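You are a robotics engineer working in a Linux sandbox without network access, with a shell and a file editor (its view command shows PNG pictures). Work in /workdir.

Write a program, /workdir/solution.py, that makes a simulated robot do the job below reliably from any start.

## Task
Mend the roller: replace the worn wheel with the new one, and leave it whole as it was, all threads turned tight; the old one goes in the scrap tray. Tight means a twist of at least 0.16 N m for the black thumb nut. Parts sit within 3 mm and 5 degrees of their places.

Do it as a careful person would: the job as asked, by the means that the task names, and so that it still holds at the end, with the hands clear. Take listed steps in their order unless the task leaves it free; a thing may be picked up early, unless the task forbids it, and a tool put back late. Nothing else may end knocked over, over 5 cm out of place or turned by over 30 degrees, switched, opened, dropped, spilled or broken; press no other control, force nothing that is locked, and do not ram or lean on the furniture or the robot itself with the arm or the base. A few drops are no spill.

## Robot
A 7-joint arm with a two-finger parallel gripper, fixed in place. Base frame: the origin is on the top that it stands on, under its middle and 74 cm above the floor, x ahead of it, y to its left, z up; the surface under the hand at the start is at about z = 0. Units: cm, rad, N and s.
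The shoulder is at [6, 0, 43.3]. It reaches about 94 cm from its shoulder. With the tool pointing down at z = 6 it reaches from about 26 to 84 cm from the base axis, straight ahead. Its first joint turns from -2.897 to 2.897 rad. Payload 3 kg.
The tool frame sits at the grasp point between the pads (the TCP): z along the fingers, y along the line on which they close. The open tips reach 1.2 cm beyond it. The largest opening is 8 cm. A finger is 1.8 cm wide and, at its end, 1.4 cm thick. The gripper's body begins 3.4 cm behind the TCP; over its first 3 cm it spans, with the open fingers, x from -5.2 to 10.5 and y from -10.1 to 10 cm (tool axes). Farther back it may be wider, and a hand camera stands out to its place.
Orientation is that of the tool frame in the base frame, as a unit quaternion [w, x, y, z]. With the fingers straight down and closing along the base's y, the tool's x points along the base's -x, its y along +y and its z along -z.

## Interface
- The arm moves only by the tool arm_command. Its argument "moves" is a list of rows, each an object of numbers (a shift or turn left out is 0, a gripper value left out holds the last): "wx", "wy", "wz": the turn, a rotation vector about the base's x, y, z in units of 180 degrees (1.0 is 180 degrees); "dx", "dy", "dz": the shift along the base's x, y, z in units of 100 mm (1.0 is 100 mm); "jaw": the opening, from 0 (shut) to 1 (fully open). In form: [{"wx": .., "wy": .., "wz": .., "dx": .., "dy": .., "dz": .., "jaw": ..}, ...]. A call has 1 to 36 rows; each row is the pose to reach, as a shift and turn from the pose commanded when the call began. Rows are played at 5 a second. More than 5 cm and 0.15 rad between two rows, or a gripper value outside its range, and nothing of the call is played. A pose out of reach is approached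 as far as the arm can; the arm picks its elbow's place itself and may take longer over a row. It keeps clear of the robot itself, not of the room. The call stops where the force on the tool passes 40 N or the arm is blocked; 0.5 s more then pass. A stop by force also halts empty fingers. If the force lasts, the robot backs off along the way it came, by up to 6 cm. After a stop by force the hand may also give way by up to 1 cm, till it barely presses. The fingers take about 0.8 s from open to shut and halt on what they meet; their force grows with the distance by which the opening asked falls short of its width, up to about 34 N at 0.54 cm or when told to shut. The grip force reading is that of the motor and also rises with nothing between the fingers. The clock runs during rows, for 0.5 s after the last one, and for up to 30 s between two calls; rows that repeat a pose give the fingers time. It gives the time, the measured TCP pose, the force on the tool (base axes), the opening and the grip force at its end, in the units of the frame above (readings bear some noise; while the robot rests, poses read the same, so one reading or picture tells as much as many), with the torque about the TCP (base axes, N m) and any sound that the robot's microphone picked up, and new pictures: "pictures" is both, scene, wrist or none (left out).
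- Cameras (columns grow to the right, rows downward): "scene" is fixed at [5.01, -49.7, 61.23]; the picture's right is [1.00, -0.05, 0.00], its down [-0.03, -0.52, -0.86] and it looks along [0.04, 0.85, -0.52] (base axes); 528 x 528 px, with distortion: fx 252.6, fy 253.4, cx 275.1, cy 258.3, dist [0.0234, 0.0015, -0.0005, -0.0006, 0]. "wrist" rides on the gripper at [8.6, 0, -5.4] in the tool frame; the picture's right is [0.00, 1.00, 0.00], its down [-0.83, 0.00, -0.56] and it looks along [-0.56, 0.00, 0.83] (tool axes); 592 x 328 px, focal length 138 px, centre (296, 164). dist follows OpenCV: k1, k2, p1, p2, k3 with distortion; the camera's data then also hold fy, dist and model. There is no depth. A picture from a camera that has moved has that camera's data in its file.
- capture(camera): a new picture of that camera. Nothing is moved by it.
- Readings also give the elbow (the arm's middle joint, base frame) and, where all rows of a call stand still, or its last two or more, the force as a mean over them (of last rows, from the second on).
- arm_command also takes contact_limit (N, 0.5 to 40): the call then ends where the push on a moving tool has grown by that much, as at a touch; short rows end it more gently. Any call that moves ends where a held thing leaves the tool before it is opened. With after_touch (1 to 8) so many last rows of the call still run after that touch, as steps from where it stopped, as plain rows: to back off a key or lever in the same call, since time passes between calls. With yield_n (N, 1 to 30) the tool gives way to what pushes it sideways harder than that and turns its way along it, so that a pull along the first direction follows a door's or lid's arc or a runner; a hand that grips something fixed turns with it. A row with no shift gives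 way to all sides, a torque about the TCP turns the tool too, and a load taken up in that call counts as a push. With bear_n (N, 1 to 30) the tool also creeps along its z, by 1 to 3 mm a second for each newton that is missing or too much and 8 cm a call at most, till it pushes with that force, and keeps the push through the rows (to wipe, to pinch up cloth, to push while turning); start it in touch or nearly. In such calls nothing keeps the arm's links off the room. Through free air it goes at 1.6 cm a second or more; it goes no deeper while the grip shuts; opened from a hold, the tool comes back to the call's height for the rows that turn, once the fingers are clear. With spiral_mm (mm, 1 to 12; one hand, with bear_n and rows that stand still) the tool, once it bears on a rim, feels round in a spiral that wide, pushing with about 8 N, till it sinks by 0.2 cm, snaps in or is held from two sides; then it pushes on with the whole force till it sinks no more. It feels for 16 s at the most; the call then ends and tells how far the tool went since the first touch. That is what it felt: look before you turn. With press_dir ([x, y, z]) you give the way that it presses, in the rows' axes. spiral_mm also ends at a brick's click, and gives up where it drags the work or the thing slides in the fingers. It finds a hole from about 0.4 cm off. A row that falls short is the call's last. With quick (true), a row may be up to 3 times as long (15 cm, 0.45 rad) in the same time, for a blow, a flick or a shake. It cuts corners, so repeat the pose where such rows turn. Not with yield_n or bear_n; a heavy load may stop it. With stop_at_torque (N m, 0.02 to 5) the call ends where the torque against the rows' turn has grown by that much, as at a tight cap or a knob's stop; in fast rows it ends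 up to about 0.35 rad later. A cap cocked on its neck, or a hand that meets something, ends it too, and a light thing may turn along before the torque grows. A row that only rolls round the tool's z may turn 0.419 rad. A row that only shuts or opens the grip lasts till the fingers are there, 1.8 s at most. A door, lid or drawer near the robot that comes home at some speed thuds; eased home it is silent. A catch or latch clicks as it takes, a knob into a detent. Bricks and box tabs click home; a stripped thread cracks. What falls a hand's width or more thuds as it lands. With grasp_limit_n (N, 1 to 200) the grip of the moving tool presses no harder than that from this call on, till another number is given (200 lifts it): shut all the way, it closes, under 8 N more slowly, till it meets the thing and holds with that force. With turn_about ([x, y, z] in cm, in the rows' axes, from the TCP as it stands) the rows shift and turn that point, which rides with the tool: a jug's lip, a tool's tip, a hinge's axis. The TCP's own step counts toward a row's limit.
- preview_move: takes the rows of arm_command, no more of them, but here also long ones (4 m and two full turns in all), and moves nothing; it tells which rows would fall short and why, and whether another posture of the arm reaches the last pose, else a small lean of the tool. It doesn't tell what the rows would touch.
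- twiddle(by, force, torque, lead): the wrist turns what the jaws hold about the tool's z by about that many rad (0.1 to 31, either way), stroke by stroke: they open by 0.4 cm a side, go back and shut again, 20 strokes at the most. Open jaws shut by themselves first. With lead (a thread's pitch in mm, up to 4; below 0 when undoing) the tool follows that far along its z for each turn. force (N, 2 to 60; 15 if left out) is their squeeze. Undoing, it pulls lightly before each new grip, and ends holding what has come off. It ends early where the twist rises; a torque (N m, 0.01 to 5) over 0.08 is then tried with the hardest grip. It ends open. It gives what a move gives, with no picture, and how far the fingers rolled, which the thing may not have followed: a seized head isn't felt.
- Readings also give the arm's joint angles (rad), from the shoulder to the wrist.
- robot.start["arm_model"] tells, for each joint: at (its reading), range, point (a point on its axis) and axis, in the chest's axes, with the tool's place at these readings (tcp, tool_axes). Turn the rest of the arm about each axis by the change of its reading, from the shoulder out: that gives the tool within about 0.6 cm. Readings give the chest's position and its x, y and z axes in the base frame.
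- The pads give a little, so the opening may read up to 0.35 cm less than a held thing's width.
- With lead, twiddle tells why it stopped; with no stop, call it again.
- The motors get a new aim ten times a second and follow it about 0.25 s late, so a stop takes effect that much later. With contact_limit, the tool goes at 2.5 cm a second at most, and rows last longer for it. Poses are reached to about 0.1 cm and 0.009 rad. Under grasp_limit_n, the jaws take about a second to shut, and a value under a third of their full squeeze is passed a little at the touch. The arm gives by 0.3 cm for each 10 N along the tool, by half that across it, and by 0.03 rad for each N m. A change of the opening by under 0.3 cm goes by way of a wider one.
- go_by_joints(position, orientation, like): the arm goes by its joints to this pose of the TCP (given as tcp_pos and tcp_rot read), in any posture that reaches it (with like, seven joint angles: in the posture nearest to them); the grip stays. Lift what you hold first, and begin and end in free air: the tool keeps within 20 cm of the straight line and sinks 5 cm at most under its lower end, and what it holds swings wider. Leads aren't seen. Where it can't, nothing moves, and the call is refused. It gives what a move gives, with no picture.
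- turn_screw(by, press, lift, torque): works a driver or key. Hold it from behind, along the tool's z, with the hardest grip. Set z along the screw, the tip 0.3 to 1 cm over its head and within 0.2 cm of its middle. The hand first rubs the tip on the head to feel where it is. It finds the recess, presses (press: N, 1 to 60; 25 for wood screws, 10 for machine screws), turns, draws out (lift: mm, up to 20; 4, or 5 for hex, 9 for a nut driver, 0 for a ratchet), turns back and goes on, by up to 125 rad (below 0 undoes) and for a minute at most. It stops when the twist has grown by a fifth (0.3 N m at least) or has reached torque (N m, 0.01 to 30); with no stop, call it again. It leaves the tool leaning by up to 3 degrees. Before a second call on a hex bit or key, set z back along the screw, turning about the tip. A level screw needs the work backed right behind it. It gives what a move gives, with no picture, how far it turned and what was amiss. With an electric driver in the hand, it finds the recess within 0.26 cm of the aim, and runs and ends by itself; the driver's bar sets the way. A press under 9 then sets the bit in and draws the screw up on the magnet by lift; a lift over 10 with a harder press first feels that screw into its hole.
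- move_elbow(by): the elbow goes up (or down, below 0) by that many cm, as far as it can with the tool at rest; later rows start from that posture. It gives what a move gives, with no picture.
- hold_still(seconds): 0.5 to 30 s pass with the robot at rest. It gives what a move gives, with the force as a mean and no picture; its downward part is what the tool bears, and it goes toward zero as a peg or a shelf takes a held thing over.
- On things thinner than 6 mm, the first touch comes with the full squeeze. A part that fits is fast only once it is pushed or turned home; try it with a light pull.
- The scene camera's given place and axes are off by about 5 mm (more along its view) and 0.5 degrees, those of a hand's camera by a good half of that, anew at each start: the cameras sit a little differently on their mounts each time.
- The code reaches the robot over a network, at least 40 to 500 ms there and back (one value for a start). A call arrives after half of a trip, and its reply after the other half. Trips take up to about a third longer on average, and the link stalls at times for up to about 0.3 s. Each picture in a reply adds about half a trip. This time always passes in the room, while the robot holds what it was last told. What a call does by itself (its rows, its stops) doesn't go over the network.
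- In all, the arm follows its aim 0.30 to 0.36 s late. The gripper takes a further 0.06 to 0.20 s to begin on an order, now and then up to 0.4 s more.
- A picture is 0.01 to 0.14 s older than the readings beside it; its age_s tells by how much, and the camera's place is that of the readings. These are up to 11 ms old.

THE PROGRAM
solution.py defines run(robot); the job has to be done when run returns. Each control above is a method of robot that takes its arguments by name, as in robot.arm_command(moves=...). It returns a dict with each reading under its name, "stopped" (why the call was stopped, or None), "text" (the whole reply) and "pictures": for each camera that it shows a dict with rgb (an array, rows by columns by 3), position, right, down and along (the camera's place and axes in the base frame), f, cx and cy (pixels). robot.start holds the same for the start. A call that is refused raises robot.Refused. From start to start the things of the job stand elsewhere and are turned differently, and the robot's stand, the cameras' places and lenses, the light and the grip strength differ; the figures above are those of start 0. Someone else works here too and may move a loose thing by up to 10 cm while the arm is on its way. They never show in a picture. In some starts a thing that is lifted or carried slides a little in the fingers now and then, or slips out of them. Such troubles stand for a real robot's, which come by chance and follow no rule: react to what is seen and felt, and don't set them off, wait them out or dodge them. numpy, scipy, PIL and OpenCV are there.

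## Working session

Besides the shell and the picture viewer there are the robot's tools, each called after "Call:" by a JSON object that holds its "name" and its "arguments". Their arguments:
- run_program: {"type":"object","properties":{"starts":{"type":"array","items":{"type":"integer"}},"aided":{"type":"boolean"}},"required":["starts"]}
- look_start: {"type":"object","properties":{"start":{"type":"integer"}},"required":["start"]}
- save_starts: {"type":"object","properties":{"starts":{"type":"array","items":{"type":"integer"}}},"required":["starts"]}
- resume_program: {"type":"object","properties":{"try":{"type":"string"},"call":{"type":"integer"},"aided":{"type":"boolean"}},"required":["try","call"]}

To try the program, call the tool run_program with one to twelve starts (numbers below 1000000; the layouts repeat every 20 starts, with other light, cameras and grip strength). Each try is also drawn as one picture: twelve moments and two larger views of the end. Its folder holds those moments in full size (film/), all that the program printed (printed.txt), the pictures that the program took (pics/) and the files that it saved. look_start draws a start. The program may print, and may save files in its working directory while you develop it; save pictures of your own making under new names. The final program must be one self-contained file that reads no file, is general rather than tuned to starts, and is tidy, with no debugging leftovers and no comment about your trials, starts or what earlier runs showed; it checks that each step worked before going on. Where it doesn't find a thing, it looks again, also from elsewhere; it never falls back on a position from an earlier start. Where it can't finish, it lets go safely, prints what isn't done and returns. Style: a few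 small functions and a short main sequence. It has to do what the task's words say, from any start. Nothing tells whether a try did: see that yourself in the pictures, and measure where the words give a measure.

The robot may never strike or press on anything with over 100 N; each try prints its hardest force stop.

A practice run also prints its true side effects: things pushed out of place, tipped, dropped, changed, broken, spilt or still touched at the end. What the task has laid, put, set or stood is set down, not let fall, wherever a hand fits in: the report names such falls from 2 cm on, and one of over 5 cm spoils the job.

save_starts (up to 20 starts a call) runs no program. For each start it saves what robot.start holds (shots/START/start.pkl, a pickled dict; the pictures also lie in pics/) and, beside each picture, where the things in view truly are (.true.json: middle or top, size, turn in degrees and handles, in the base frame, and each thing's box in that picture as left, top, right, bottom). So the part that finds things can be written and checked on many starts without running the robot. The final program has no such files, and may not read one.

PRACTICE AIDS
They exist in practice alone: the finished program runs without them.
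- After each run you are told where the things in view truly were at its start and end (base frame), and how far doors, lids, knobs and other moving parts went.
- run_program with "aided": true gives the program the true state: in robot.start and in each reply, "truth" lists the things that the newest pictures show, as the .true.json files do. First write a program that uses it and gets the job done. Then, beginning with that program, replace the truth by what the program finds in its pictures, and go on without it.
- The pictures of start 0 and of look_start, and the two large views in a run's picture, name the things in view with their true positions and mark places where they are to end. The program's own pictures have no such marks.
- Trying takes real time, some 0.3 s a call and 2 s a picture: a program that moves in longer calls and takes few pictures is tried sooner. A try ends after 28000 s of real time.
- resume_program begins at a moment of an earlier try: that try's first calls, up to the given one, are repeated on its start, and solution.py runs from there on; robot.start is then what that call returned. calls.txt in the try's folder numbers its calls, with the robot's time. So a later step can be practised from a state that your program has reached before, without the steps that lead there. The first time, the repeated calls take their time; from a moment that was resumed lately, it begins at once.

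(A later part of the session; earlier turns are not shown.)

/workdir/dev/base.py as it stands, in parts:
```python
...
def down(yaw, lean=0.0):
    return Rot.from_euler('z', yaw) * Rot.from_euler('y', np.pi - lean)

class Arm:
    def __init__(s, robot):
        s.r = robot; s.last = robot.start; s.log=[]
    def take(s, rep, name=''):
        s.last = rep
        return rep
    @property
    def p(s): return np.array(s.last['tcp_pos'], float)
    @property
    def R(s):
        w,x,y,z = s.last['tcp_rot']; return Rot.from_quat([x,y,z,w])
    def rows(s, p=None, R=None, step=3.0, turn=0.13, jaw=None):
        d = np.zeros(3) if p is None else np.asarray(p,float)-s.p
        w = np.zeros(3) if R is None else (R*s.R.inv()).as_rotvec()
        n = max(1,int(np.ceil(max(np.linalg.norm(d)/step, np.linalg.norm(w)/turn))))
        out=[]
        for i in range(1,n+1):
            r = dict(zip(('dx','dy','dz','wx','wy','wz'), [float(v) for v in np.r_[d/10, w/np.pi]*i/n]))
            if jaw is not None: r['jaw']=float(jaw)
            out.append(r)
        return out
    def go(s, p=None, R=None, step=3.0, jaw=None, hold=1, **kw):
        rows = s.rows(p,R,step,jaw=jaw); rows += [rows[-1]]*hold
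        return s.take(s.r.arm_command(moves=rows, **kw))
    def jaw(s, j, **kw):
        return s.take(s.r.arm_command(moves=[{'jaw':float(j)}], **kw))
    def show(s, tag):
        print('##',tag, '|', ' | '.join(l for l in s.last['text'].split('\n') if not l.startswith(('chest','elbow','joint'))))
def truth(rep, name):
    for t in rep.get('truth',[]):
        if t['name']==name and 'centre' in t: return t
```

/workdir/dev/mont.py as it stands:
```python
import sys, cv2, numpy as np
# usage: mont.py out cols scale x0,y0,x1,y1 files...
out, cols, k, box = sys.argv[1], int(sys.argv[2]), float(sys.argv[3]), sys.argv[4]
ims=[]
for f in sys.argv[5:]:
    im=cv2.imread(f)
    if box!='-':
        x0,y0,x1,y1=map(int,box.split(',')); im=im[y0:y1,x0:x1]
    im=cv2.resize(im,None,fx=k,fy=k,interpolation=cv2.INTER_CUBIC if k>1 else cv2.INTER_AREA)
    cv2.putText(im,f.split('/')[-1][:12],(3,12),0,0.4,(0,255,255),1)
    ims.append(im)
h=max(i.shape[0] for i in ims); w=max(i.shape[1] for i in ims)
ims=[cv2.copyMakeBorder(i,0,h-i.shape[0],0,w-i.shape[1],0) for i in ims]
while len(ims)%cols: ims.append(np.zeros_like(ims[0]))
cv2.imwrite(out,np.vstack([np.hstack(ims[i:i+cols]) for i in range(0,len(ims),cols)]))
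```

Call:
{"name": "run_program", "arguments": {"starts": [0], "aided": true}}

```text
start 0: the program ran to its end; ended at 248 s after 29 calls; force stops 0; side effects: lift nut is still touched; picture: runs/003_start0/film.png
truly, at the start (base frame, cm): new wheel middle [48.2, 23.3, 1.9], turned 1.0 degrees; brass collar middle [53.6, 21.3, 10.2], turned -135.0 degrees; black thumb nut middle [53.6, 21.3, 11.6], turned -135.0 degrees; worn wheel middle [53.6, 21.3, 8.3], turned -135.0 degrees; scrap tray top [46.5, 7.2, 0.4], turned -135.0 degrees; scrap tray middle [46.5, 7.2, 1.5], turned -135.0 degrees; roller parts board middle [62.8, 31.9, 1.0], turned -135.0 degrees; roller leaflet middle [72.3, 5.7, 13.3], turned -136.0 degrees; brass terminal block middle [26.0, 7.2, 0.5], turned -132.0 degrees; bypass diode middle [31.0, -1.9, 1.5], turned -135.0 degrees; brass terminal block middle [22.5, 3.7, 0.5], turned -137.0 degrees; bypass diode middle [27.8, -5.2, 1.5], turned 45.0 degrees
truly, at the end (base frame, cm): new wheel middle [48.2, 23.3, 1.9], turned 1.0 degrees; brass collar middle [53.6, 21.3, 10.2], turned -135.0 degrees; black thumb nut middle [53.7, 21.3, 13.0], turned 71.0 degrees; worn wheel middle [53.6, 21.3, 8.3], turned -135.0 degrees; scrap tray top [46.5, 7.2, 0.4], turned -135.0 degrees; roller parts board middle [62.8, 31.9, 1.0], turned -135.0 degrees; scrap tray middle [46.5, 7.2, 1.5], turned -135.0 degrees; roller leaflet middle [72.3, 5.7, 13.3], turned -136.0 degrees; brass terminal block middle [26.0, 7.2, 0.5], turned -132.0 degrees; bypass diode middle [31.0, -1.9, 1.5], turned -135.0 degrees; brass terminal block middle [22.5, 3.7, 0.5], turned -137.0 degrees; bypass diode middle [27.8, -5.2, 1.5],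 turned 45.0 degrees; white breather vent middle [31.5, -8.9, 1.5], turned -135.0 degrees; diode board middle [29.6, -6.9, 0.6], turned -135.0 degrees; brass terminal block middle [19.0, 0.1, 0.5], turned -135.0 degrees; bypass diode middle [24.5, -8.4, 1.5], turned -135.0 degrees
-142.0, 'tilt': 0, 'foot_top_z': [11.0, 12.4]}
## tw | clock: 89.4 | tcp_pos: [53.57, 21.33, 12.46] | tcp_rot: [-0.006, 0.973, 0.23, 0.005] | wrist_force: [-0.2, -0.2, 0.3] | mean force: [0.06, 0.03, -0.04] | ft_torque: [0.01, 0.0, 0.01] | finger_gap: 4.5 | grip_force: 0.1 | fingers rolled: -6.301 | strokes: 3
{'name': 'black thumb nut', 'centre': [53.6, 21.3, 11.8], 'size': [3.0, 2.8, 1.4], 'yaw': -142.0, 'tilt': 0, 'foot_top_z': [11.1, 12.5]}
## tw | clock: 124.1 | tcp_pos: [53.59, 21.35, 12.54] | tcp_rot: [-0.008, 0.971, 0.239, 0.004] | wrist_force: [-0.7, 0.5, 1.3] | mean force: [0.02, -0.01, -0.06] | ft_torque: [0.01, 0.01, 0.02] | finger_gap: 4.5 | grip_force: 0.0 | fingers rolled: -6.301 | strokes: 3
{'name': 'black thumb nut', 'centre': [53.6, 21.3, 11.9], 'size': [3.0, 2.8, 1.4], 'yaw': -142.0, 'tilt': 0, 'foot_top_z': [11.2, 12.6]}
## tw | clock: 159.2 | tcp_pos: [53.65, 21.35, 12.68] | tcp_rot: [-0.01, 0.969, 0.246, 0.006] | wrist_force: [-0.8, -0.3, 0.0] | mean force: [-0.24, -0.12, -0.01] | ft_torque: [0.01, -0.01, 0.01] | finger_gap: 4.47 | grip_force: 0.1 | fingers rolled: -6.301 | strokes: 3
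{'name': 'black thumb nut', 'centre': [53.6, 21.3, 12.1], 'size': [3.0, 2.8, 1.4], 'yaw': -145.0, 'tilt': 0, 'foot_top_z': [11.4, 12.8]}
## tw | clock: 194.1 | tcp_pos: [53.57, 21.36, 12.79] | tcp_rot: [-0.009, 0.968, 0.252, 0.005] | wrist_force: [-0.4, 0.1, -0.1] | mean force: [0.05, -0.08, 0.1] | ft_torque: [-0.03, -0.01, 0.0] | finger_gap: 4.41 | grip_force: 0.0 | fingers rolled: -6.301 | strokes: 3
{'name': 'black thumb nut', 'centre': [53.6, 21.3, 12.2], 'size': [3.0, 2.8, 1.4], 'yaw': -150.0, 'tilt': 0, 'foot_top_z': [11.5, 12.9]}
## tw | clock: 229.1 | tcp_pos: [53.59, 21.33, 12.85] | tcp_rot: [-0.009, 0.965, 0.262, 0.002] | wrist_force: [0.0, 0.3, 0.1] | mean force: [0.02, -0.11, -0.22] | ft_torque: [0.0, 0.05, -0.01] | finger_gap: 4.41 | grip_force: 0.1 | fingers rolled: -6.301 | strokes: 3
{'name': 'black thumb nut', 'centre': [53.6, 21.3, 12.3], 'size': [3.0, 2.8, 1.4], 'yaw': -149.0, 'tilt': 0, 'foot_top_z': [11.6, 13.0]}
## tw | clock: 247.6 | tcp_pos: [53.71, 21.38, 13.53] | tcp_rot: [-0.01, 0.818, 0.575, 0.005] | wrist_force: [0.6, 0.3, -0.7] | ft_torque: [-0.01, -0.04, -0.01] | finger_gap: 2.78 | grip_force: 20.0 | fingers rolled: -3.84 | strokes: 2 | stopped: it has come off its thread and is still held
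{'name': 'black thumb nut', 'centre': [53.7, 21.3, 13.0], 'size': [3.0, 2.8, 1.4], 'yaw': 71.0, 'tilt': 3, 'foot_top_z': [12.2, 13.8]}
```

```bash
cd /workdir; cut -c1-520 $(ls -d runs/* | tail -1)/printed.txt
```

```text
## above | clock: 1.7 | tcp_pos: [53.67, 21.35, 30.09] | tcp_rot: [-0.003, -0.209, 0.978, -0.001] | wrist_force: [0.2, 0.1, 0.5] | ft_torque: [0.01, 0.03, 0.01] | finger_gap: 8.01 | grip_force: 0.1
## view | clock: 3.8 | tcp_pos: [53.57, 21.34, 15.02] | tcp_rot: [0.002, -0.209, 0.978, -0.001] | wrist_force: [0.3, 0.2, -0.3] | ft_torque: [0.0, 0.02, 0.03] | finger_gap: 8.01 | grip_force: 0.1
## view | clock: 4.9 | tcp_pos: [53.55, 21.22, 15.06] | tcp_rot: [0.003, -0.208, 0.978, 0.002] | wrist_force: [-0.3, 0.4, -0.8] | ft_torque: [0.02, 0.02, 0.0] | finger_gap: 8.01 | grip_force: 0.1
## view | clock: 6.0 | tcp_pos: [53.65, 21.35, 14.87] | tcp_rot: [-0.003, -0.208, 0.978, -0.001] | wrist_force: [0.1, 0.2, -0.5] | ft_torque: [0.01, 0.02, -0.02] | finger_gap: 8.01 | grip_force: 0.1
## view | clock: 7.2 | tcp_pos: [53.56, 21.33, 14.96] | tcp_rot: [-0.003, -0.208, 0.978, -0.001] | wrist_force: [-0.8, -0.3, 0.1] | ft_torque: [0.01, 0.02, 0.0] | finger_gap: 8.01 | grip_force: 0.0
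## still | clock: 9.7 | tcp_pos: [53.56, 21.32, 14.96] | tcp_rot: [-0.003, -0.208, 0.978, -0.001] | wrist_force: [0.0, -0.1, -0.3] | mean force: [0.2, -0.21, 0.08] | ft_torque: [0.0, -0.02, 0.01] | finger_gap: 8.01 | grip_force: 0.1
## dx .03 | clock: 10.6 | tcp_pos: [53.56, 21.33, 15.05] | tcp_rot: [-0.003, -0.208, 0.978, -0.001] | wrist_force: [-0.4, 0.2, -0.2] | ft_torque: [0.04, 0.02, -0.01] | finger_gap: 8.01 | grip_force: 0.0
## dx .03 | clock: 11.6 | tcp_pos: [53.56, 21.34, 15.06] | tcp_rot: [-0.003, -0.208, 0.978, -0.001] | wrist_force: [-0.4, 0.0, 0.3] | ft_torque: [-0.02, 0.0, 0.02] | finger_gap: 8.01 | grip_force: 0.0
## dx .03 | clock: 12.4 | tcp_pos: [53.67, 21.21, 14.96] | tcp_rot: [-0.003, -0.208, 0.978, -0.001] | wrist_force: [-0.5, 0.6, -0.7] | ft_torque: [0.01, 0.01, -0.01] | finger_gap: 8.01 | grip_force: 0.1
## dx -.03 | clock: 13.4 | tcp_pos: [53.64, 21.23, 14.97] | tcp_rot: [-0.003, -0.208, 0.978, -0.001] | wrist_force: [0.1, -0.4, 0.4] | ft_torque: [0.0, -0.02, -0.03] | finger_gap: 8.01 | grip_force: 0.1
## dx -.03 | clock: 14.3 | tcp_pos: [53.64, 21.23, 14.97] | tcp_rot: [-0.003, -0.208, 0.978, -0.001] | wrist_force: [0.0, 0.3, -0.1] | ft_torque: [-0.02, -0.02, 0.04] | finger_gap: 8.01 | grip_force: 0.1
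## dx -.03 | clock: 15.2 | tcp_pos: [53.64, 21.23, 14.97] | tcp_rot: [-0.003, -0.208, 0.978, -0.001] | wrist_force: [-0.4, -0.1, -0.6] | ft_torque: [-0.01, 0.01, 0.0] | finger_gap: 8.01 | grip_force: 0.1
## down | clock: 16.3 | tcp_pos: [53.61, 21.38, 12.24] | tcp_rot: [0.003, -0.208, 0.978, 0.002] | wrist_force: [-0.7, 0.0, -0.3] | ft_torque: [0.0, -0.01, 0.0] | finger_gap: 4.79 | grip_force: 0.0
## grip | clock: 18.4 | tcp_pos: [53.62, 21.35, 12.23] | tcp_rot: [0.003, -0.212, 0.977, 0.002] | wrist_force: [1.0, -1.0, -0.5] | mean force: [0.16, -0.18, 0.11] | ft_torque: [-0.01, -0.01, -0.02] | finger_gap: 2.94 | grip_force: 12.5
## still | clock: 20.1 | tcp_pos: [53.62, 21.35, 12.23] | tcp_rot: [0.003, -0.212, 0.977, 0.002] | wrist_force: [-0.4, 0.6, 0.6] | mean force: [0.05, -0.22, 0.12] | ft_torque: [0.0, -0.02, 0.01] | finger_gap: 2.94 | grip_force: 13.5
## tw | clock: 54.3 | tcp_pos: [53.61, 21.46, 12.35] | tcp_rot: [-0.005, 0.975, 0.222, 0.004] | wrist_force: [-0.5, -0.3, 0.0] | mean force: [-0.05, -0.03, -0.07] | ft_torque: [-0.03, -0.03, 0.02] | finger_gap: 4.52 | grip_force: 0.1 | fingers rolled: -6.301 | strokes: 4
{'name': 'black thumb nut', 'centre': [53.6, 21.3, 11.7], 'size': [3.0, 2.8, 1.4], 'yaw': -142.0, 'tilt': 0, 'foot_top_z': [11.0, 12.4]}
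## tw | clock: 89.4 | tcp_pos: [53.57, 21.33, 12.46] | tcp_rot: [-0.006, 0.973, 0.23, 0.005] | wrist_force: [-0.2, -0.2, 0.3] | mean force: [0.06, 0.03, -0.04] | ft_torque: [0.01, 0.0, 0.01] | finger_gap: 4.5 | grip_force: 0.1 | fingers rolled: -6.301 | strokes: 3
{'name': 'black thumb nut', 'centre': [53.6, 21.3, 11.8], 'size': [3.0, 2.8, 1.4], 'yaw': -142.0, 'tilt': 0, 'foot_top_z': [11.1, 12.5]}
## tw | clock: 124.1 | tcp_pos: [53.59, 21.35, 12.54] | tcp_rot: [-0.008, 0.971, 0.239, 0.004] | wrist_force: [-0.7, 0.5, 1.3] | mean force: [0.02, -0.01, -0.06] | ft_torque: [0.01, 0.01, 0.02] | finger_gap: 4.5 | grip_force: 0.0 | fingers rolled: -6.301 | strokes: 3
{'name': 'black thumb nut', 'centre': [53.6, 21.3, 11.9], 'size': [3.0, 2.8, 1.4], 'yaw': -142.0, 'tilt': 0, 'foot_top_z': [11.2, 12.6]}
## tw | clock: 159.2 | tcp_pos: [53.65, 21.35, 12.68] | tcp_rot: [-0.01, 0.969, 0.246, 0.006] | wrist_force: [-0.8, -0.3, 0.0] | mean force: [-0.24, -0.12, -0.01] | ft_torque: [0.01, -0.01, 0.01] | finger_gap: 4.47 | grip_force: 0.1 | fingers rolled: -6.301 | strokes: 3
{'name': 'black thumb nut', 'centre': [53.6, 21.3, 12.1], 'size': [3.0, 2.8, 1.4], 'yaw': -145.0, 'tilt': 0, 'foot_top_z': [11.4, 12.8]}
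## tw | clock: 194.1 | tcp_pos: [53.57, 21.36, 12.79] | tcp_rot: [-0.009, 0.968, 0.252, 0.005] | wrist_force: [-0.4, 0.1, -0.1] | mean force: [0.05, -0.08, 0.1] | ft_torque: [-0.03, -0.01, 0.0] | finger_gap: 4.41 | grip_force: 0.0 | fingers rolled: -6.301 | strokes: 3
{'name': 'black thumb nut', 'centre': [53.6, 21.3, 12.2], 'size': [3.0, 2.8, 1.4], 'yaw': -150.0, 'tilt': 0, 'foot_top_z': [11.5, 12.9]}
## tw | clock: 229.1 | tcp_pos: [53.59, 21.33, 12.85] | tcp_rot: [-0.009, 0.965, 0.262, 0.002] | wrist_force: [0.0, 0.3, 0.1] | mean force: [0.02, -0.11, -0.22] | ft_torque: [0.0, 0.05, -0.01] | finger_gap: 4.41 | grip_force: 0.1 | fingers rolled: -6.301 | strokes: 3
{'name': 'black thumb nut', 'centre': [53.6, 21.3, 12.3], 'size': [3.0, 2.8, 1.4], 'yaw': -149.0, 'tilt': 0, 'foot_top_z': [11.6, 13.0]}
## tw | clock: 247.6 | tcp_pos: [53.71, 21.38, 13.53] | tcp_rot: [-0.01, 0.818, 0.575, 0.005] | wrist_force: [0.6, 0.3, -0.7] | ft_torque: [-0.01, -0.04, -0.01] | finger_gap: 2.78 | grip_force: 20.0 | fingers rolled: -3.84 | strokes: 2 | stopped: it has come off its thread and is still held
{'name': 'black thumb nut', 'centre': [53.7, 21.3, 13.0], 'size': [3.0, 2.8, 1.4], 'yaw': 71.0, 'tilt': 3, 'foot_top_z': [12.2, 13.8]}
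```

```bash
cd /workdir; cat >> dev/base.py <<'EOF'
def tr(rep, *names):
    for n in names:
        t=truth(rep,n)
        if t: print('      T',n,t['centre'],t['yaw'],t['tilt'])
EOF
cat > dev/e2.py <<'EOF'
def run(robot):
    a = Arm(robot)
    c = np.array([53.6,21.3])
    yaw0 = np.arctan2(c[1], c[0]-6)
    N,C,W,NW='black thumb nut','brass collar','worn wheel','new wheel'
    def look(tag): a.show(tag); tr(a.last,N,C,W,NW)
    p=a.p
    a.go([p[0],p[1],17], pictures='wrist'); look('lift')
    a.go([p[0],p[1],17], down(yaw0+0.3), pictures='wrist'); look('turn')
    def park(xy, z):
        a.go([*xy,17], down(yaw0))
        a.go([*xy,z+1.5], down(yaw0), pictures='wrist'); look('over park')
        a.go([*xy,z-1], down(yaw0), step=0.25, contact_limit=3, pictures='wrist'); look('touch')
        a.jaw(0.8, pictures='wrist'); look('open')
        a.go([*xy,5], pictures='wrist'); look('up')
        a.go([*xy,17], pictures='wrist'); look('up')
    park([42,33],1.7)
    a.go([*c,15], down(yaw0), pictures='wrist'); look('over collar')
    a.go([*c,11.05], down(yaw0), jaw=0.6, pictures='wrist'); look('at collar')
    a.jaw(0, grasp_limit_n=15, pictures='wrist'); look('grip')
    a.go([*c,15], down(yaw0), step=0.5, pictures='wrist'); look('lift')
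    park([38,25],1.45)
    a.go([*c,15], down(yaw0), jaw=1, pictures='wrist'); look('over wheel')
    a.go([*c,9.4], down(yaw0), jaw=1, pictures='wrist'); look('at wheel')
    a.jaw(0, grasp_limit_n=20, pictures='wrist'); look('grip')
    a.go([*c,17], down(yaw0), step=0.5, pictures='wrist'); look('lift')
    xy=[46.5,7.2]
    a.go([*xy,17], down(yaw0))
    a.go([*xy,4.5], down(yaw0), pictures='wrist'); look('over tray')
    a.go([*xy,2], down(yaw0), step=0.25, contact_limit=3, pictures='wrist'); look('touch')
    a.jaw(0.85, pictures='wrist'); look('open')
    a.go([*xy,17], pictures='wrist'); look('up')
    a.go([*c,15], down(yaw0), jaw=1, pictures='both'); look('over axle')
    a.go([*c,13], down(yaw0+1.2), jaw=1, pictures='wrist'); look('over axle')
EOF
cat dev/base.py dev/e2.py > solution.py; tail -3 runs/003_start0/calls.txt
```

```text
27 229.2 s capture
28 247.6 s twiddle
29 247.7 s capture
```

Call:
{"name": "resume_program", "arguments": {"try": "runs/003_start0", "call": 28, "aided": true}}

```text
start 0: the program crashed; ended at 254 s after 5 calls; force stops 0; side effects: lift nut is still touched; picture: runs/004_start0/film.png
truly, at the start (base frame, cm): new wheel middle [48.2, 23.3, 1.9], turned 1.0 degrees; brass collar middle [53.6, 21.3, 10.2], turned -135.0 degrees; black thumb nut middle [53.6, 21.3, 11.6], turned -135.0 degrees; worn wheel middle [53.6, 21.3, 8.3], turned -135.0 degrees; scrap tray top [46.5, 7.2, 0.4], turned -135.0 degrees; scrap tray middle [46.5, 7.2, 1.5], turned -135.0 degrees; roller parts board middle [62.8, 31.9, 1.0], turned -135.0 degrees; roller leaflet middle [72.3, 5.7, 13.3], turned -136.0 degrees; brass terminal block middle [26.0, 7.2, 0.5], turned -132.0 degrees; bypass diode middle [31.0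, -1.9, 1.5], turned -135.0 degrees; brass terminal block middle [22.5, 3.7, 0.5], turned -137.0 degrees; bypass diode middle [27.8, -5.2, 1.5], turned 45.0 degrees
truly, at the end (base frame, cm): new wheel middle [48.2, 23.3, 1.9], turned 1.0 degrees; brass collar middle [53.6, 21.3, 10.2], turned -135.0 degrees; black thumb nut middle [53.6, 21.4, 16.1], turned 102.0 degrees; worn wheel middle [53.6, 21.3, 8.3], turned -135.0 degrees; scrap tray top [46.5, 7.2, 0.4], turned -135.0 degrees; roller parts board middle [62.8, 31.9, 1.0], turned -135.0 degrees; scrap tray middle [46.5, 7.2, 1.5], turned -135.0 degrees; roller leaflet middle [72.3, 5.7, 13.3], turned -136.0 degrees; brass terminal block middle [26.0, 7.2, 0.5], turned -132.0 degrees; bypass diode middle [31.0, -1.9, 1.5], turned -135.0 degrees; brass terminal block middle [22.5, 3.7, 0.5], turned -137.0 degrees; bypass diode middle [27.8, -5.2, 1.5], turned 45.0 degrees; white breather vent middle [31.5, -8.9, 1.5], turned -135.0 degrees; diode board middle [29.6, -6.9, 0.6], turned -135.0 degrees; brass terminal block middle [19.0, 0.1, 0.5], turned -135.0 degrees; bypass diode middle [24.5, -8.4, 1.5], turned -135.0 degrees
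## lift | clock: 250.0 | tcp_pos: [53.59, 21.3, 17.08] | tcp_rot: [0.013, 0.762, 0.647, -0.01] | wrist_force: [0.2, -0.3, 0.2] | ft_torque: [0.01, -0.01, 0.0] | finger_gap: 2.8 | grip_force: 14.3
      T black thumb nut [53.6, 21.3, 16.2] 82.0 4
      T brass collar [53.6, 21.3, 10.2] -135.0 0
      T worn wheel [53.6, 21.3, 8.3] -135.0 0
      T new wheel [48.2, 23.3, 1.9] 1.0 13
## turn | clock: 251.6 | tcp_pos: [53.58, 21.29, 17.03] | tcp_rot: [0.011, 0.634, 0.773, -0.008] | wrist_force: [-0.8, 0.5, 0.4] | ft_torque: [0.0, -0.03, 0.01] | finger_gap: 2.8 | grip_force: 13.2 | out of reach, approached as far as the arm can: row 4 (row 4: joint 7 at its end (1 is at the shoulder); short by 0.1 cm and 0.157 rad)
      T black thumb nut [53.6, 21.3, 16.1] 102.0 4
      T brass collar [53.6, 21.3, 10.2] -135.0 0
      T worn wheel [53.6, 21.3, 8.3] -135.0 0
      T new wheel [48.2, 23.3, 1.9] 1.0 13
## over park | clock: 253.4 | tcp_pos: [53.56, 21.32, 17.0] | tcp_rot: [0.011, 0.634, 0.773, -0.009] | wrist_force: [0.1, 0.2, 0.4] | ft_torque: [0.0, 0.0, 0.0] | finger_gap: 2.8 | grip_force: 13.9 | out of reach, approached as far as the arm can: row 1 (row 1: joint 7 at its end (1 is at the shoulder); short by 1.5 cm and 0.122 rad)
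      T black thumb nut [53.6, 21.4, 16.1] 102.0 4
      T brass collar [53.6, 21.3, 10.2] -135.0 0
      T worn wheel [53.6, 21.3, 8.3] -135.0 0
      T new wheel [48.2, 23.3, 1.9] 1.0 13
Traceback (most recent call last):
  File "solution.py", line 58, in run
    park([42,33],1.7)
    ~~~~^^^^^^^^^^^^^
  File "solution.py", line 54, in park
    a.go([*xy,z-1], down(yaw0), step=0.25, contact_limit=3, pictures='wrist'); look('touch')
    ~~~~^^^^^^^^^^^^^^^^^^^^^^^^^^^^^^^^^^^^^^^^^^^^^^^^^^^^^^^^^^^^^^^^^^^^^
  File "solution.py", line 30, in go
    return s.take(s.r.arm_command(moves=rows, **kw))
                  ~~~~~~~~~~~~~~~^^^^^^^^^^^^^^^^^^
Refused: the rows must be a list of 1 to 36 entries
```

```bash
cd /workdir; python3 - <<'EOF'
s=open('dev/base.py').read()
a=s.index("    def rows("); b=s.index("    def jaw(")
s=s[:a]+'''    def path(s, p, R, step):
        p0, R0 = s.p, s.R
        p = p0 if p is None else np.asarray(p,float)
        R = R0 if R is None else R
        x,y,z,w = (R*R0.inv()).as_quat()
        spin = 2*np.arctan2(z,w)
        az = lambda q: np.arctan2(q[1], q[0]-6)
        q7 = s.last['joint angles'][6] + az(p) - az(p0)
        spin += 2*np.pi*np.round((q7 - spin + 0.785)/(2*np.pi))
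        swing = (Rot.from_euler('z',-spin)*R*R0.inv()).as_rotvec()
        n = max(1,int(np.ceil(max(np.linalg.norm(p-p0)/step, (abs(spin)+np.linalg.norm(swing))/0.13))))
        return [(p0+(p-p0)*t, Rot.from_euler('z',spin*t)*Rot.from_rotvec(swing*t)*R0) for t in np.arange(1,n+1)/n]
    def rows(s, poses, jaw=None):
        out=[]
        for p,R in poses:
            r = dict(zip(('dx','dy','dz','wx','wy','wz'), [float(v) for v in np.r_[(p-s.p)/10, (R*s.R.inv()).as_rotvec()/np.pi]]))
            if jaw is not None: r['jaw']=float(jaw)
            out.append(r)
        return out
    def go(s, p=None, R=None, step=3.0, jaw=None, hold=1, pictures=None, **kw):
        poses = s.path(p,R,step); poses += [poses[-1]]*hold
        while poses:
            part, poses = poses[:22], poses[22:]
            if pictures and not poses: kw['pictures']=pictures
            s.take(s.r.arm_command(moves=s.rows(part,jaw), **kw))
            if s.last['stopped']: break
        return s.last
'''+s[b:]
open('dev/base.py','w').write(s)
EOF
cat dev/base.py dev/e2.py > solution.py
```

```text
(no output)
```

Call:
{"name": "resume_program", "arguments": {"try": "runs/003_start0", "call": 28, "aided": true}}

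```text
start 0: the program ran to its end; ended at 314 s after 30 calls; force stops 0; side effects: none; picture: runs/005_start0/film.png
truly, at the start (base frame, cm): new wheel middle [48.2, 23.3, 1.9], turned 1.0 degrees; brass collar middle [53.6, 21.3, 10.2], turned -135.0 degrees; black thumb nut middle [53.6, 21.3, 11.6], turned -135.0 degrees; worn wheel middle [53.6, 21.3, 8.3], turned -135.0 degrees; scrap tray top [46.5, 7.2, 0.4], turned -135.0 degrees; scrap tray middle [46.5, 7.2, 1.5], turned -135.0 degrees; roller parts board middle [62.8, 31.9, 1.0], turned -135.0 degrees; roller leaflet middle [72.3, 5.7, 13.3], turned -136.0 degrees; brass terminal block middle [26.0, 7.2, 0.5], turned -132.0 degrees; bypass diode middle [31.0, -1.9, 1.5], turned -135.0 degrees; brass terminal block middle [22.5, 3.7, 0.5], turned -137.0 degrees; bypass diode middle [27.8, -5.2, 1.5], turned 45.0 degrees
truly, at the end (base frame, cm): new wheel middle [48.2, 23.3, 1.9], turned 1.0 degrees; brass collar middle [37.8, 25.0, 0.6], turned -135.0 degrees; black thumb nut middle [42.2, 32.9, 0.7], turned -155.0 degrees; worn wheel middle [46.6, 7.3, 1.7], turned -135.0 degrees; scrap tray top [46.5, 7.2, 0.4], turned -135.0 degrees; roller parts board middle [62.8, 31.9, 1.0], turned -135.0 degrees; scrap tray middle [46.5, 7.2, 1.5], turned -135.0 degrees; roller leaflet middle [72.3, 5.7, 13.3], turned -136.0 degrees; brass terminal block middle [26.0, 7.2, 0.5], turned -132.0 degrees; bypass diode middle [31.0, -1.9, 1.5], turned -135.0 degrees; brass terminal block middle [22.5, 3.7, 0.5], turned -137.0 degrees; bypass diode middle [27.8, -5.2, 1.5], turned 45.0 degrees; white breather vent middle [31.5, -8.9, 1.5], turned -135.0 degrees; diode board middle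 [29.6, -6.9, 0.6], turned -135.0 degrees; brass terminal block middle [19.0, 0.1, 0.5], turned -135.0 degrees; bypass diode middle [24.5, -8.4, 1.5], turned -135.0 degrees
9] 1.0 13
## over tray | clock: 302.6 | tcp_pos: [46.43, 7.43, 4.43] | tcp_rot: [0.0, -0.209, 0.978, 0.001] | wrist_force: [0.1, -0.4, -0.1] | ft_torque: [0.0, -0.02, -0.01] | finger_gap: 5.16 | grip_force: 19.8
      T black thumb nut [42.2, 32.9, 0.7] -155.0 0
      T brass collar [37.8, 25.0, 0.6] -135.0 0
      T worn wheel [46.5, 7.5, 3.4] -135.0 0
      T new wheel [48.2, 23.3, 1.9] 1.0 13
## touch | clock: 305.0 | tcp_pos: [46.56, 7.29, 2.68] | tcp_rot: [0.0, -0.209, 0.978, 0.0] | wrist_force: [1.1, 0.5, 0.7] | ft_torque: [-0.06, 0.02, 0.01] | finger_gap: 5.16 | grip_force: 20.1 | stopped in row 9: the force on the tool changed by as much as was asked; the commanded pose now lies on the row's line, as far along as the tool got
      T black thumb nut [42.2, 32.9, 0.7] -155.0 0
      T brass collar [37.8, 25.0, 0.6] -135.0 0
      T worn wheel [46.6, 7.3, 1.7] -135.0 0
      T new wheel [48.2, 23.3, 1.9] 1.0 13
## open | clock: 306.4 | tcp_pos: [46.55, 7.29, 2.68] | tcp_rot: [0.0, -0.209, 0.978, 0.0] | wrist_force: [0.4, -0.7, 0.6] | mean force: [0.2, -0.11, 0.3] | ft_torque: [-0.02, 0.02, -0.02] | finger_gap: 6.77 | grip_force: 0.1
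      T black thumb nut [42.2, 32.9, 0.7] -155.0 0
      T brass collar [37.8, 25.0, 0.6] -135.0 0
      T worn wheel [46.6, 7.3, 1.7] -135.0 0
      T new wheel [48.2, 23.3, 1.9] 1.0 13
## up | clock: 308.3 | tcp_pos: [46.42, 7.22, 17.08] | tcp_rot: [0.0, -0.209, 0.978, 0.0] | wrist_force: [0.1, -0.2, 0.4] | ft_torque: [0.0, -0.01, -0.02] | finger_gap: 6.77 | grip_force: 0.1
      T black thumb nut [42.2, 32.9, 0.7] -155.0 0
      T brass collar [37.8, 25.0, 0.6] -135.0 0
      T worn wheel [46.6, 7.3, 1.7] -135.0 0
      T new wheel [48.2, 23.3, 1.9] 1.0 13
## over axle | clock: 310.5 | tcp_pos: [53.65, 21.52, 14.78] | tcp_rot: [-0.001, -0.21, 0.978, 0.0] | wrist_force: [0.5, 0.5, -0.2] | ft_torque: [0.03, 0.0, -0.03] | finger_gap: 7.98 | grip_force: 0.0
      T black thumb nut [42.2, 32.9, 0.7] -155.0 0
      T brass collar [37.8, 25.0, 0.6] -135.0 0
      T worn wheel [46.6, 7.3, 1.7] -135.0 0
      T new wheel [48.2, 23.3, 1.9] 1.0 13
## over axle | clock: 313.5 | tcp_pos: [53.54, 21.04, 13.28] | tcp_rot: [-0.003, 0.723, -0.691, 0.0] | wrist_force: [0.3, -0.5, 0.7] | ft_torque: [0.0, 0.02, -0.04] | finger_gap: 7.98 | grip_force: 0.1
      T black thumb nut [42.2, 32.9, 0.7] -155.0 0
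      T brass collar [37.8, 25.0, 0.6] -135.0 0
      T worn wheel [46.6, 7.3, 1.7] -135.0 0
      T new wheel [48.2, 23.3, 1.9] 1.0 13
```

```bash
cd /workdir; cat $(ls -d runs/* | tail -1)/printed.txt | sed -e 's/| ft_torque[^|]*//' -e 's/clock: //; s/tcp_//g; s/wrist_force/F/; s/finger_//' | grep -v 'new wheel' | awk '/^##/{print; next} {if(last[$2$3]!=$0) print; last[$2$3]=$0}' | cut -c1-300 | head -90; ls $(ls -d runs/* | tail -1)/pics | grep png | tr '\n' ' '
```

```text
## lift | 249.9 | pos: [53.6, 21.29, 17.09] | rot: [0.013, 0.762, 0.647, -0.01] | F: [0.2, -0.3, 0.2] | gap: 2.8 | grip_force: 14.3
      T black thumb nut [53.6, 21.3, 16.2] 82.0 4
      T brass collar [53.6, 21.3, 10.2] -135.0 0
      T worn wheel [53.6, 21.3, 8.3] -135.0 0
## turn | 257.6 | pos: [53.56, 21.28, 17.02] | rot: [0.004, -0.35, 0.937, 0.0] | F: [-0.6, 0.6, -0.1] | gap: 2.8 | grip_force: 13.7
      T black thumb nut [53.5, 21.2, 16.2] -138.0 2
## over park | 262.0 | pos: [42.33, 33.0, 2.92] | rot: [0.0, -0.208, 0.978, -0.002] | F: [0.5, -0.2, 0.1] | gap: 2.8 | grip_force: 13.7
      T black thumb nut [42.3, 33.0, 2.0] -155.0 2
## touch | 264.3 | pos: [42.2, 32.9, 1.58] | rot: [0.0, -0.208, 0.978, 0.003] | F: [-0.7, 0.3, 0.1] | gap: 2.8 | grip_force: 14.1 | stopped in row 8: the force on the tool changed by as much as was asked; the commanded pose now lies on the row's line, as far along as the tool got
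      T black thumb nut [42.2, 32.9, 0.7] -155.0 2
## open | 265.8 | pos: [42.14, 32.9, 1.58] | rot: [0.0, -0.208, 0.978, 0.003] | F: [-0.1, -0.6, -0.2] | mean force: [0.04, 0.01, 0.18] | gap: 6.37 | grip_force: 0.0
      T black thumb nut [42.2, 32.9, 0.7] -155.0 0
## up | 267.1 | pos: [42.12, 33.05, 4.7] | rot: [0.0, -0.208, 0.978, 0.003] | F: [0.4, -0.3, 0.3] | gap: 6.37 | grip_force: 0.2
## up | 269.1 | pos: [42.08, 32.84, 17.22] | rot: [0.0, -0.208, 0.978, 0.003] | F: [-0.2, -0.5, 0.7] | gap: 6.37 | grip_force: 0.1
## over collar | 271.2 | pos: [53.53, 21.22, 15.22] | rot: [-0.002, -0.209, 0.978, -0.001] | F: [0.5, 0.4, 0.7] | gap: 6.37 | grip_force: 0.0
## at collar | 272.6 | pos: [53.69, 21.67, 10.99] | rot: [-0.001, -0.209, 0.978, 0.003] | F: [0.3, 0.1, -0.4] | gap: 4.83 | grip_force: 0.1
## grip | 275.0 | pos: [53.77, 21.47, 10.98] | rot: [0.0, -0.21, 0.978, 0.0] | F: [2.0, -4.7, -0.6] | mean force: [0.84, -1.9, 0.07] | gap: 2.16 | grip_force: 12.5
      T brass collar [53.6, 21.4, 10.2] -135.0 0
      T worn wheel [53.6, 21.4, 8.3] -135.0 0
## lift | 277.7 | pos: [53.36, 21.27, 14.91] | rot: [0.0, -0.211, 0.978, 0.001] | F: [-0.6, 0.1, -0.5] | gap: 2.16 | grip_force: 12.7
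      T brass collar [53.2, 21.2, 14.1] -135.0 1
## over park | 281.8 | pos: [37.93, 25.15, 2.6] | rot: [0.001, -0.204, 0.979, 0.0] | F: [0.6, -0.4, -0.2] | gap: 2.16 | grip_force: 12.8
      T brass collar [37.8, 25.1, 1.8] -136.0 1
## touch | 284.0 | pos: [38.04, 25.07, 1.37] | rot: [0.0, -0.209, 0.978, 0.001] | F: [-0.3, -0.8, 0.4] | gap: 2.16 | grip_force: 12.8 | stopped in row 8: the force on the tool changed by as much as was asked; the commanded pose now lies on the row's line, as far along as the tool got
      T brass collar [37.9, 25.0, 0.6] -135.0 0
## open | 285.3 | pos: [37.95, 25.07, 1.34] | rot: [0.0, -0.209, 0.978, 0.001] | F: [-0.3, 0.6, 0.5] | mean force: [-0.12, -0.33, 0.46] | gap: 6.39 | grip_force: 0.0
      T brass collar [37.8, 25.0, 0.6] -135.0 0
## up | 286.7 | pos: [38.01, 24.95, 4.93] | rot: [0.0, -0.209, 0.978, 0.001] | F: [0.3, -0.2, -0.7] | gap: 6.39 | grip_force: 0.0
## up | 288.6 | pos: [37.94, 24.95, 17.1] | rot: [0.0, -0.209, 0.978, 0.001] | F: [-0.4, 0.0, -0.1] | gap: 6.39 | grip_force: 0.1
## over wheel | 290.8 | pos: [53.81, 21.28, 15.05] | rot: [0.0, -0.209, 0.978, 0.001] | F: [0.1, 0.5, 0.2] | gap: 7.96 | grip_force: 0.0
## at wheel | 292.1 | pos: [53.63, 21.19, 9.31] | rot: [0.0, -0.21, 0.978, 0.001] | F: [-0.5, 0.1, -0.3] | gap: 7.96 | grip_force: 0.1
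## grip | 294.3 | pos: [53.59, 21.29, 9.29] | rot: [0.001, -0.211, 0.978, 0.001] | F: [0.2, 2.7, 0.1] | mean force: [-0.25, 1.57, -0.03] | gap: 5.16 | grip_force: 19.8
      T worn wheel [53.6, 21.3, 8.3] -135.0 0
## lift | 298.5 | pos: [53.52, 21.3, 17.09] | rot: [-0.001, -0.21, 0.978, -0.003] | F: [0.7, -0.5, -0.9] | gap: 5.16 | grip_force: 20.2
      T worn wheel [53.6, 21.3, 16.1] -135.0 0
## over tray | 302.6 | pos: [46.43, 7.43, 4.43] | rot: [0.0, -0.209, 0.978, 0.001] | F: [0.1, -0.4, -0.1] | gap: 5.16 | grip_force: 19.8
      T worn wheel [46.5, 7.5, 3.4] -135.0 0
## touch | 305.0 | pos: [46.56, 7.29, 2.68] | rot: [0.0, -0.209, 0.978, 0.0] | F: [1.1, 0.5, 0.7] | gap: 5.16 | grip_force: 20.1 | stopped in row 9: the force on the tool changed by as much as was asked; the commanded pose now lies on the row's line, as far along as the tool got
      T worn wheel [46.6, 7.3, 1.7] -135.0 0
## open | 306.4 | pos: [46.55, 7.29, 2.68] | rot: [0.0, -0.209, 0.978, 0.0] | F: [0.4, -0.7, 0.6] | mean force: [0.2, -0.11, 0.3] | gap: 6.77 | grip_force: 0.1
## up | 308.3 | pos: [46.42, 7.22, 17.08] | rot: [0.0, -0.209, 0.978, 0.0] | F: [0.1, -0.2, 0.4] | gap: 6.77 | grip_force: 0.1
## over axle | 310.5 | pos: [53.65, 21.52, 14.78] | rot: [-0.001, -0.21, 0.978, 0.0] | F: [0.5, 0.5, -0.2] | gap: 7.98 | grip_force: 0.0
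## over axle | 313.5 | pos: [53.54, 21.04, 13.28] | rot: [-0.003, 0.723, -0.691, 0.0] | F: [0.3, -0.5, 0.7] | gap: 7.98 | grip_force: 0.1
041_wrist.png 043_wrist.png 045_wrist.png 047_wrist.png 048_wrist.png 049_wrist.png 050_wrist.png 051_wrist.png 052_wrist.png 053_wrist.png 054_wrist.png 057_wrist.png 058_wrist.png 059_wrist.png 060_wrist.png 061_wrist.png 062_wrist.png 063_wrist.png 064_wrist.png 066_wrist.png 068_wrist.png 069_wrist.png 070_wrist.png 071_wrist.png 072_scene.png 072_wrist.png 073_wrist.png 
```

```bash
cd /workdir; P=runs/005_start0/pics; python3 dev/mont.py v/a.png 4 3 226,110,366,250 $P/043_wrist.png $P/049_wrist.png $P/050_wrist.png $P/051_wrist.png $P/052_wrist.png $P/054_wrist.png $P/057_wrist.png $P/060_wrist.png $P/062_wrist.png $P/066_wrist.png $P/072_wrist.png $P/073_wrist.png
```

```text
(no output)
```

View /workdir/v/a.png

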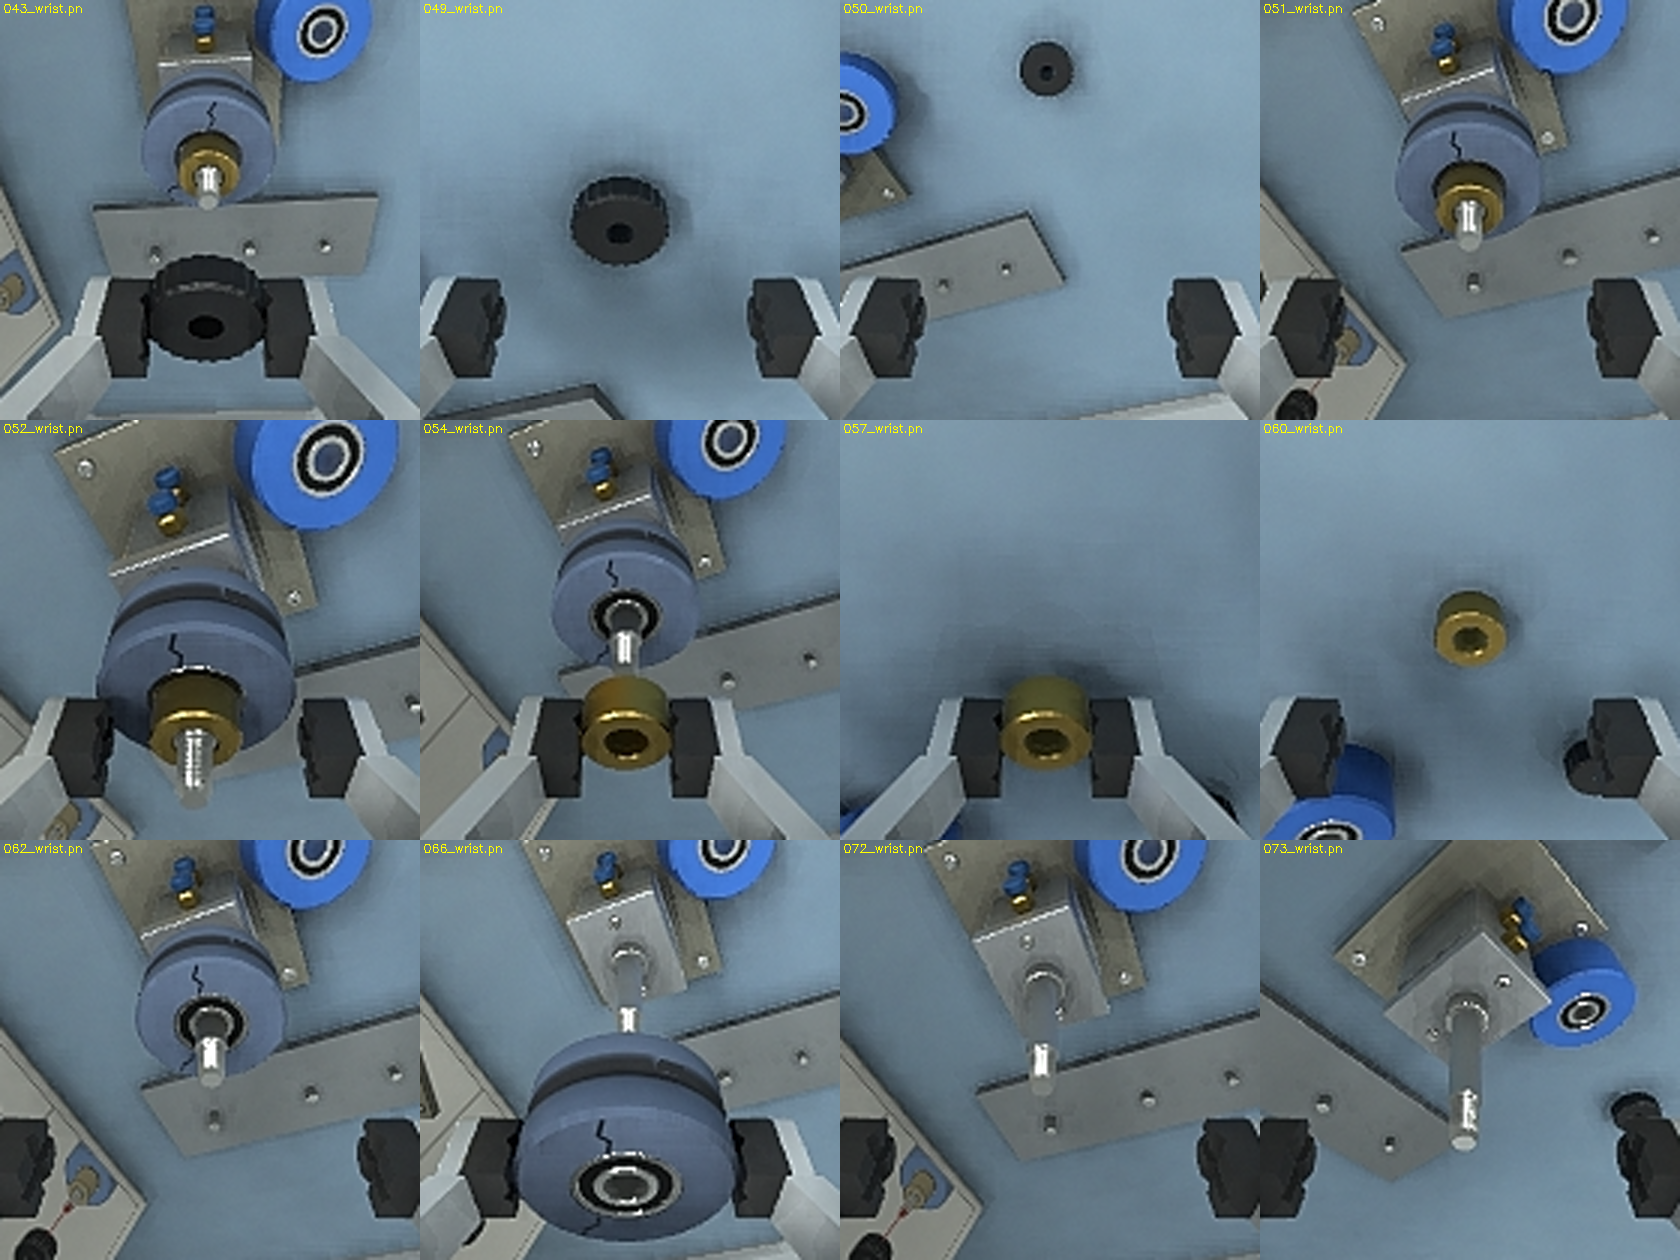

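```bash
cd /workdir; tail -2 runs/005_start0/calls.txt; python3 - <<'EOF'
s=open('dev/base.py').read()
a=s.index("class Arm:")
s=s[:a]+'''class Arm:
    def __init__(s, robot):
        s.r = robot; s.last = robot.start; s.sync()
    def sync(s):
        s.cp, s.cR = s.p, s.R
    def take(s, rep, name=''):
        s.last = rep
        return rep
    @property
    def p(s): return np.array(s.last['tcp_pos'], float)
    @property
    def R(s):
        w,x,y,z = s.last['tcp_rot']; return Rot.from_quat([x,y,z,w])
    def path(s, p, R, step):
        p0, R0 = s.cp, s.cR
        p = p0 if p is None else np.asarray(p,float)
        R = R0 if R is None else R
        x,y,z,w = (R*R0.inv()).as_quat()
        spin = 2*np.arctan2(z,w)
        az = lambda q: np.arctan2(q[1], q[0]-6)
        q7 = s.last['joint angles'][6] + az(p) - az(p0)
        spin += 2*np.pi*np.round((q7 - spin + 0.785)/(2*np.pi))
        swing = (Rot.from_euler('z',-spin)*R*R0.inv()).as_rotvec()
        n = max(1,int(np.ceil(max(np.linalg.norm(p-p0)/step, (abs(spin)+np.linalg.norm(swing))/0.13))))
        return [(p0+(p-p0)*t, Rot.from_euler('z',spin*t)*Rot.from_rotvec(swing*t)*R0) for t in np.arange(1,n+1)/n]
    def rows(s, poses, jaw=None):
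        out=[]
        for p,R in poses:
            r = dict(zip(('dx','dy','dz','wx','wy','wz'), [float(v) for v in np.r_[(p-s.cp)/10, (R*s.cR.inv()).as_rotvec()/np.pi]]))
            if jaw is not None: r['jaw']=float(jaw)
            out.append(r)
        return out
    def go(s, p=None, R=None, step=3.0, jaw=None, hold=1, pictures=None, **kw):
        poses = s.path(p,R,step); poses += [poses[-1]]*hold
        while poses:
            part, poses = poses[:22], poses[22:]
            if pictures and not poses: kw['pictures']=pictures
            s.take(s.r.arm_command(moves=s.rows(part,jaw), **kw))
            if s.last['stopped']:
                d = part[-1][0]-s.cp
                s.cp = s.cp + d*np.dot(s.p-s.cp,d)/max(d@d,1e-9); break
            s.cp, s.cR = part[-1]
        return s.last
    def jaw(s, j, **kw):
        return s.take(s.r.arm_command(moves=[{'jaw':float(j)}], **kw))
    def show(s, tag):
        l=s.last
        known=('clock','tcp_','wrist_f','ft_t','finger_gap','grip_f','chest','elbow','joint','mean f')
        rest=' | '.join(x for x in l['text'].split('\\n') if not x.startswith(known))
        print('##',tag, l['clock'], l['tcp_pos'], 'err',(s.p-s.cp).round(2), (s.R*s.cR.inv()).as_rotvec().round(3), 'F',l.get('mean force',l['wrist_force']), 'T',l['ft_torque'], 'gap',l['finger_gap'],l['grip_force'], rest)
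'''+s[s.index("def truth("):]
open('dev/base.py','w').write(s)
EOF
cat > dev/e3.py <<'EOF'
def run(robot):
    a = Arm(robot)
    c = np.array([53.6,21.3])
    yaw0 = np.arctan2(c[1], c[0]-6)
    N,C,W,NW='black thumb nut','brass collar','worn wheel','new wheel'
    cur=[NW]
    def look(tag): a.show(tag); tr(a.last,cur[0])
    a.go([*c,18])
    w=np.array([48.2,23.3,1.9]); d=c-w[:2]; yaw=np.arctan2(d[1],d[0])
    R=down(yaw,0.3); z=R.apply([0,0,1]); print(z)
    g=w-z*1.0
    a.go(g-z*15,R,jaw=1,pictures='wrist'); look('pre')
    a.go(g-z*5,R,jaw=1,pictures='wrist'); look('pre')
    a.go(g,R,step=0.5,contact_limit=6,pictures='both'); look('at')
    a.jaw(0,grasp_limit_n=25,pictures='wrist'); look('grip')
    a.go(g-z*4,R,step=1,pictures='wrist'); look('lift')
    st=np.array([35,33.])
    a.go([*st,6],down(yaw0,0.05))
    a.go([*st,1.5],step=0.3,contact_limit=3,pictures='wrist'); look('touch')
    a.jaw(1); a.go([*st,7],down(yaw0),pictures='wrist'); look('up')
    w=truth(a.last,NW)['centre']
    a.go([*w[:2],2.3],step=1); look('at')
    a.jaw(0,grasp_limit_n=30,pictures='wrist'); look('grip')
    a.go([*w[:2],17]); a.go([*c,17]); look('above')
    for i in range(3):
        a.go([*c,16],step=0.5); look('rep')
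        a.go([*c,15],step=0.5,pictures='wrist'); look('rep')
EOF
cat dev/base.py dev/e3.py > solution.py
```

```text
57 310.5 s arm_command
58 313.5 s arm_command
```

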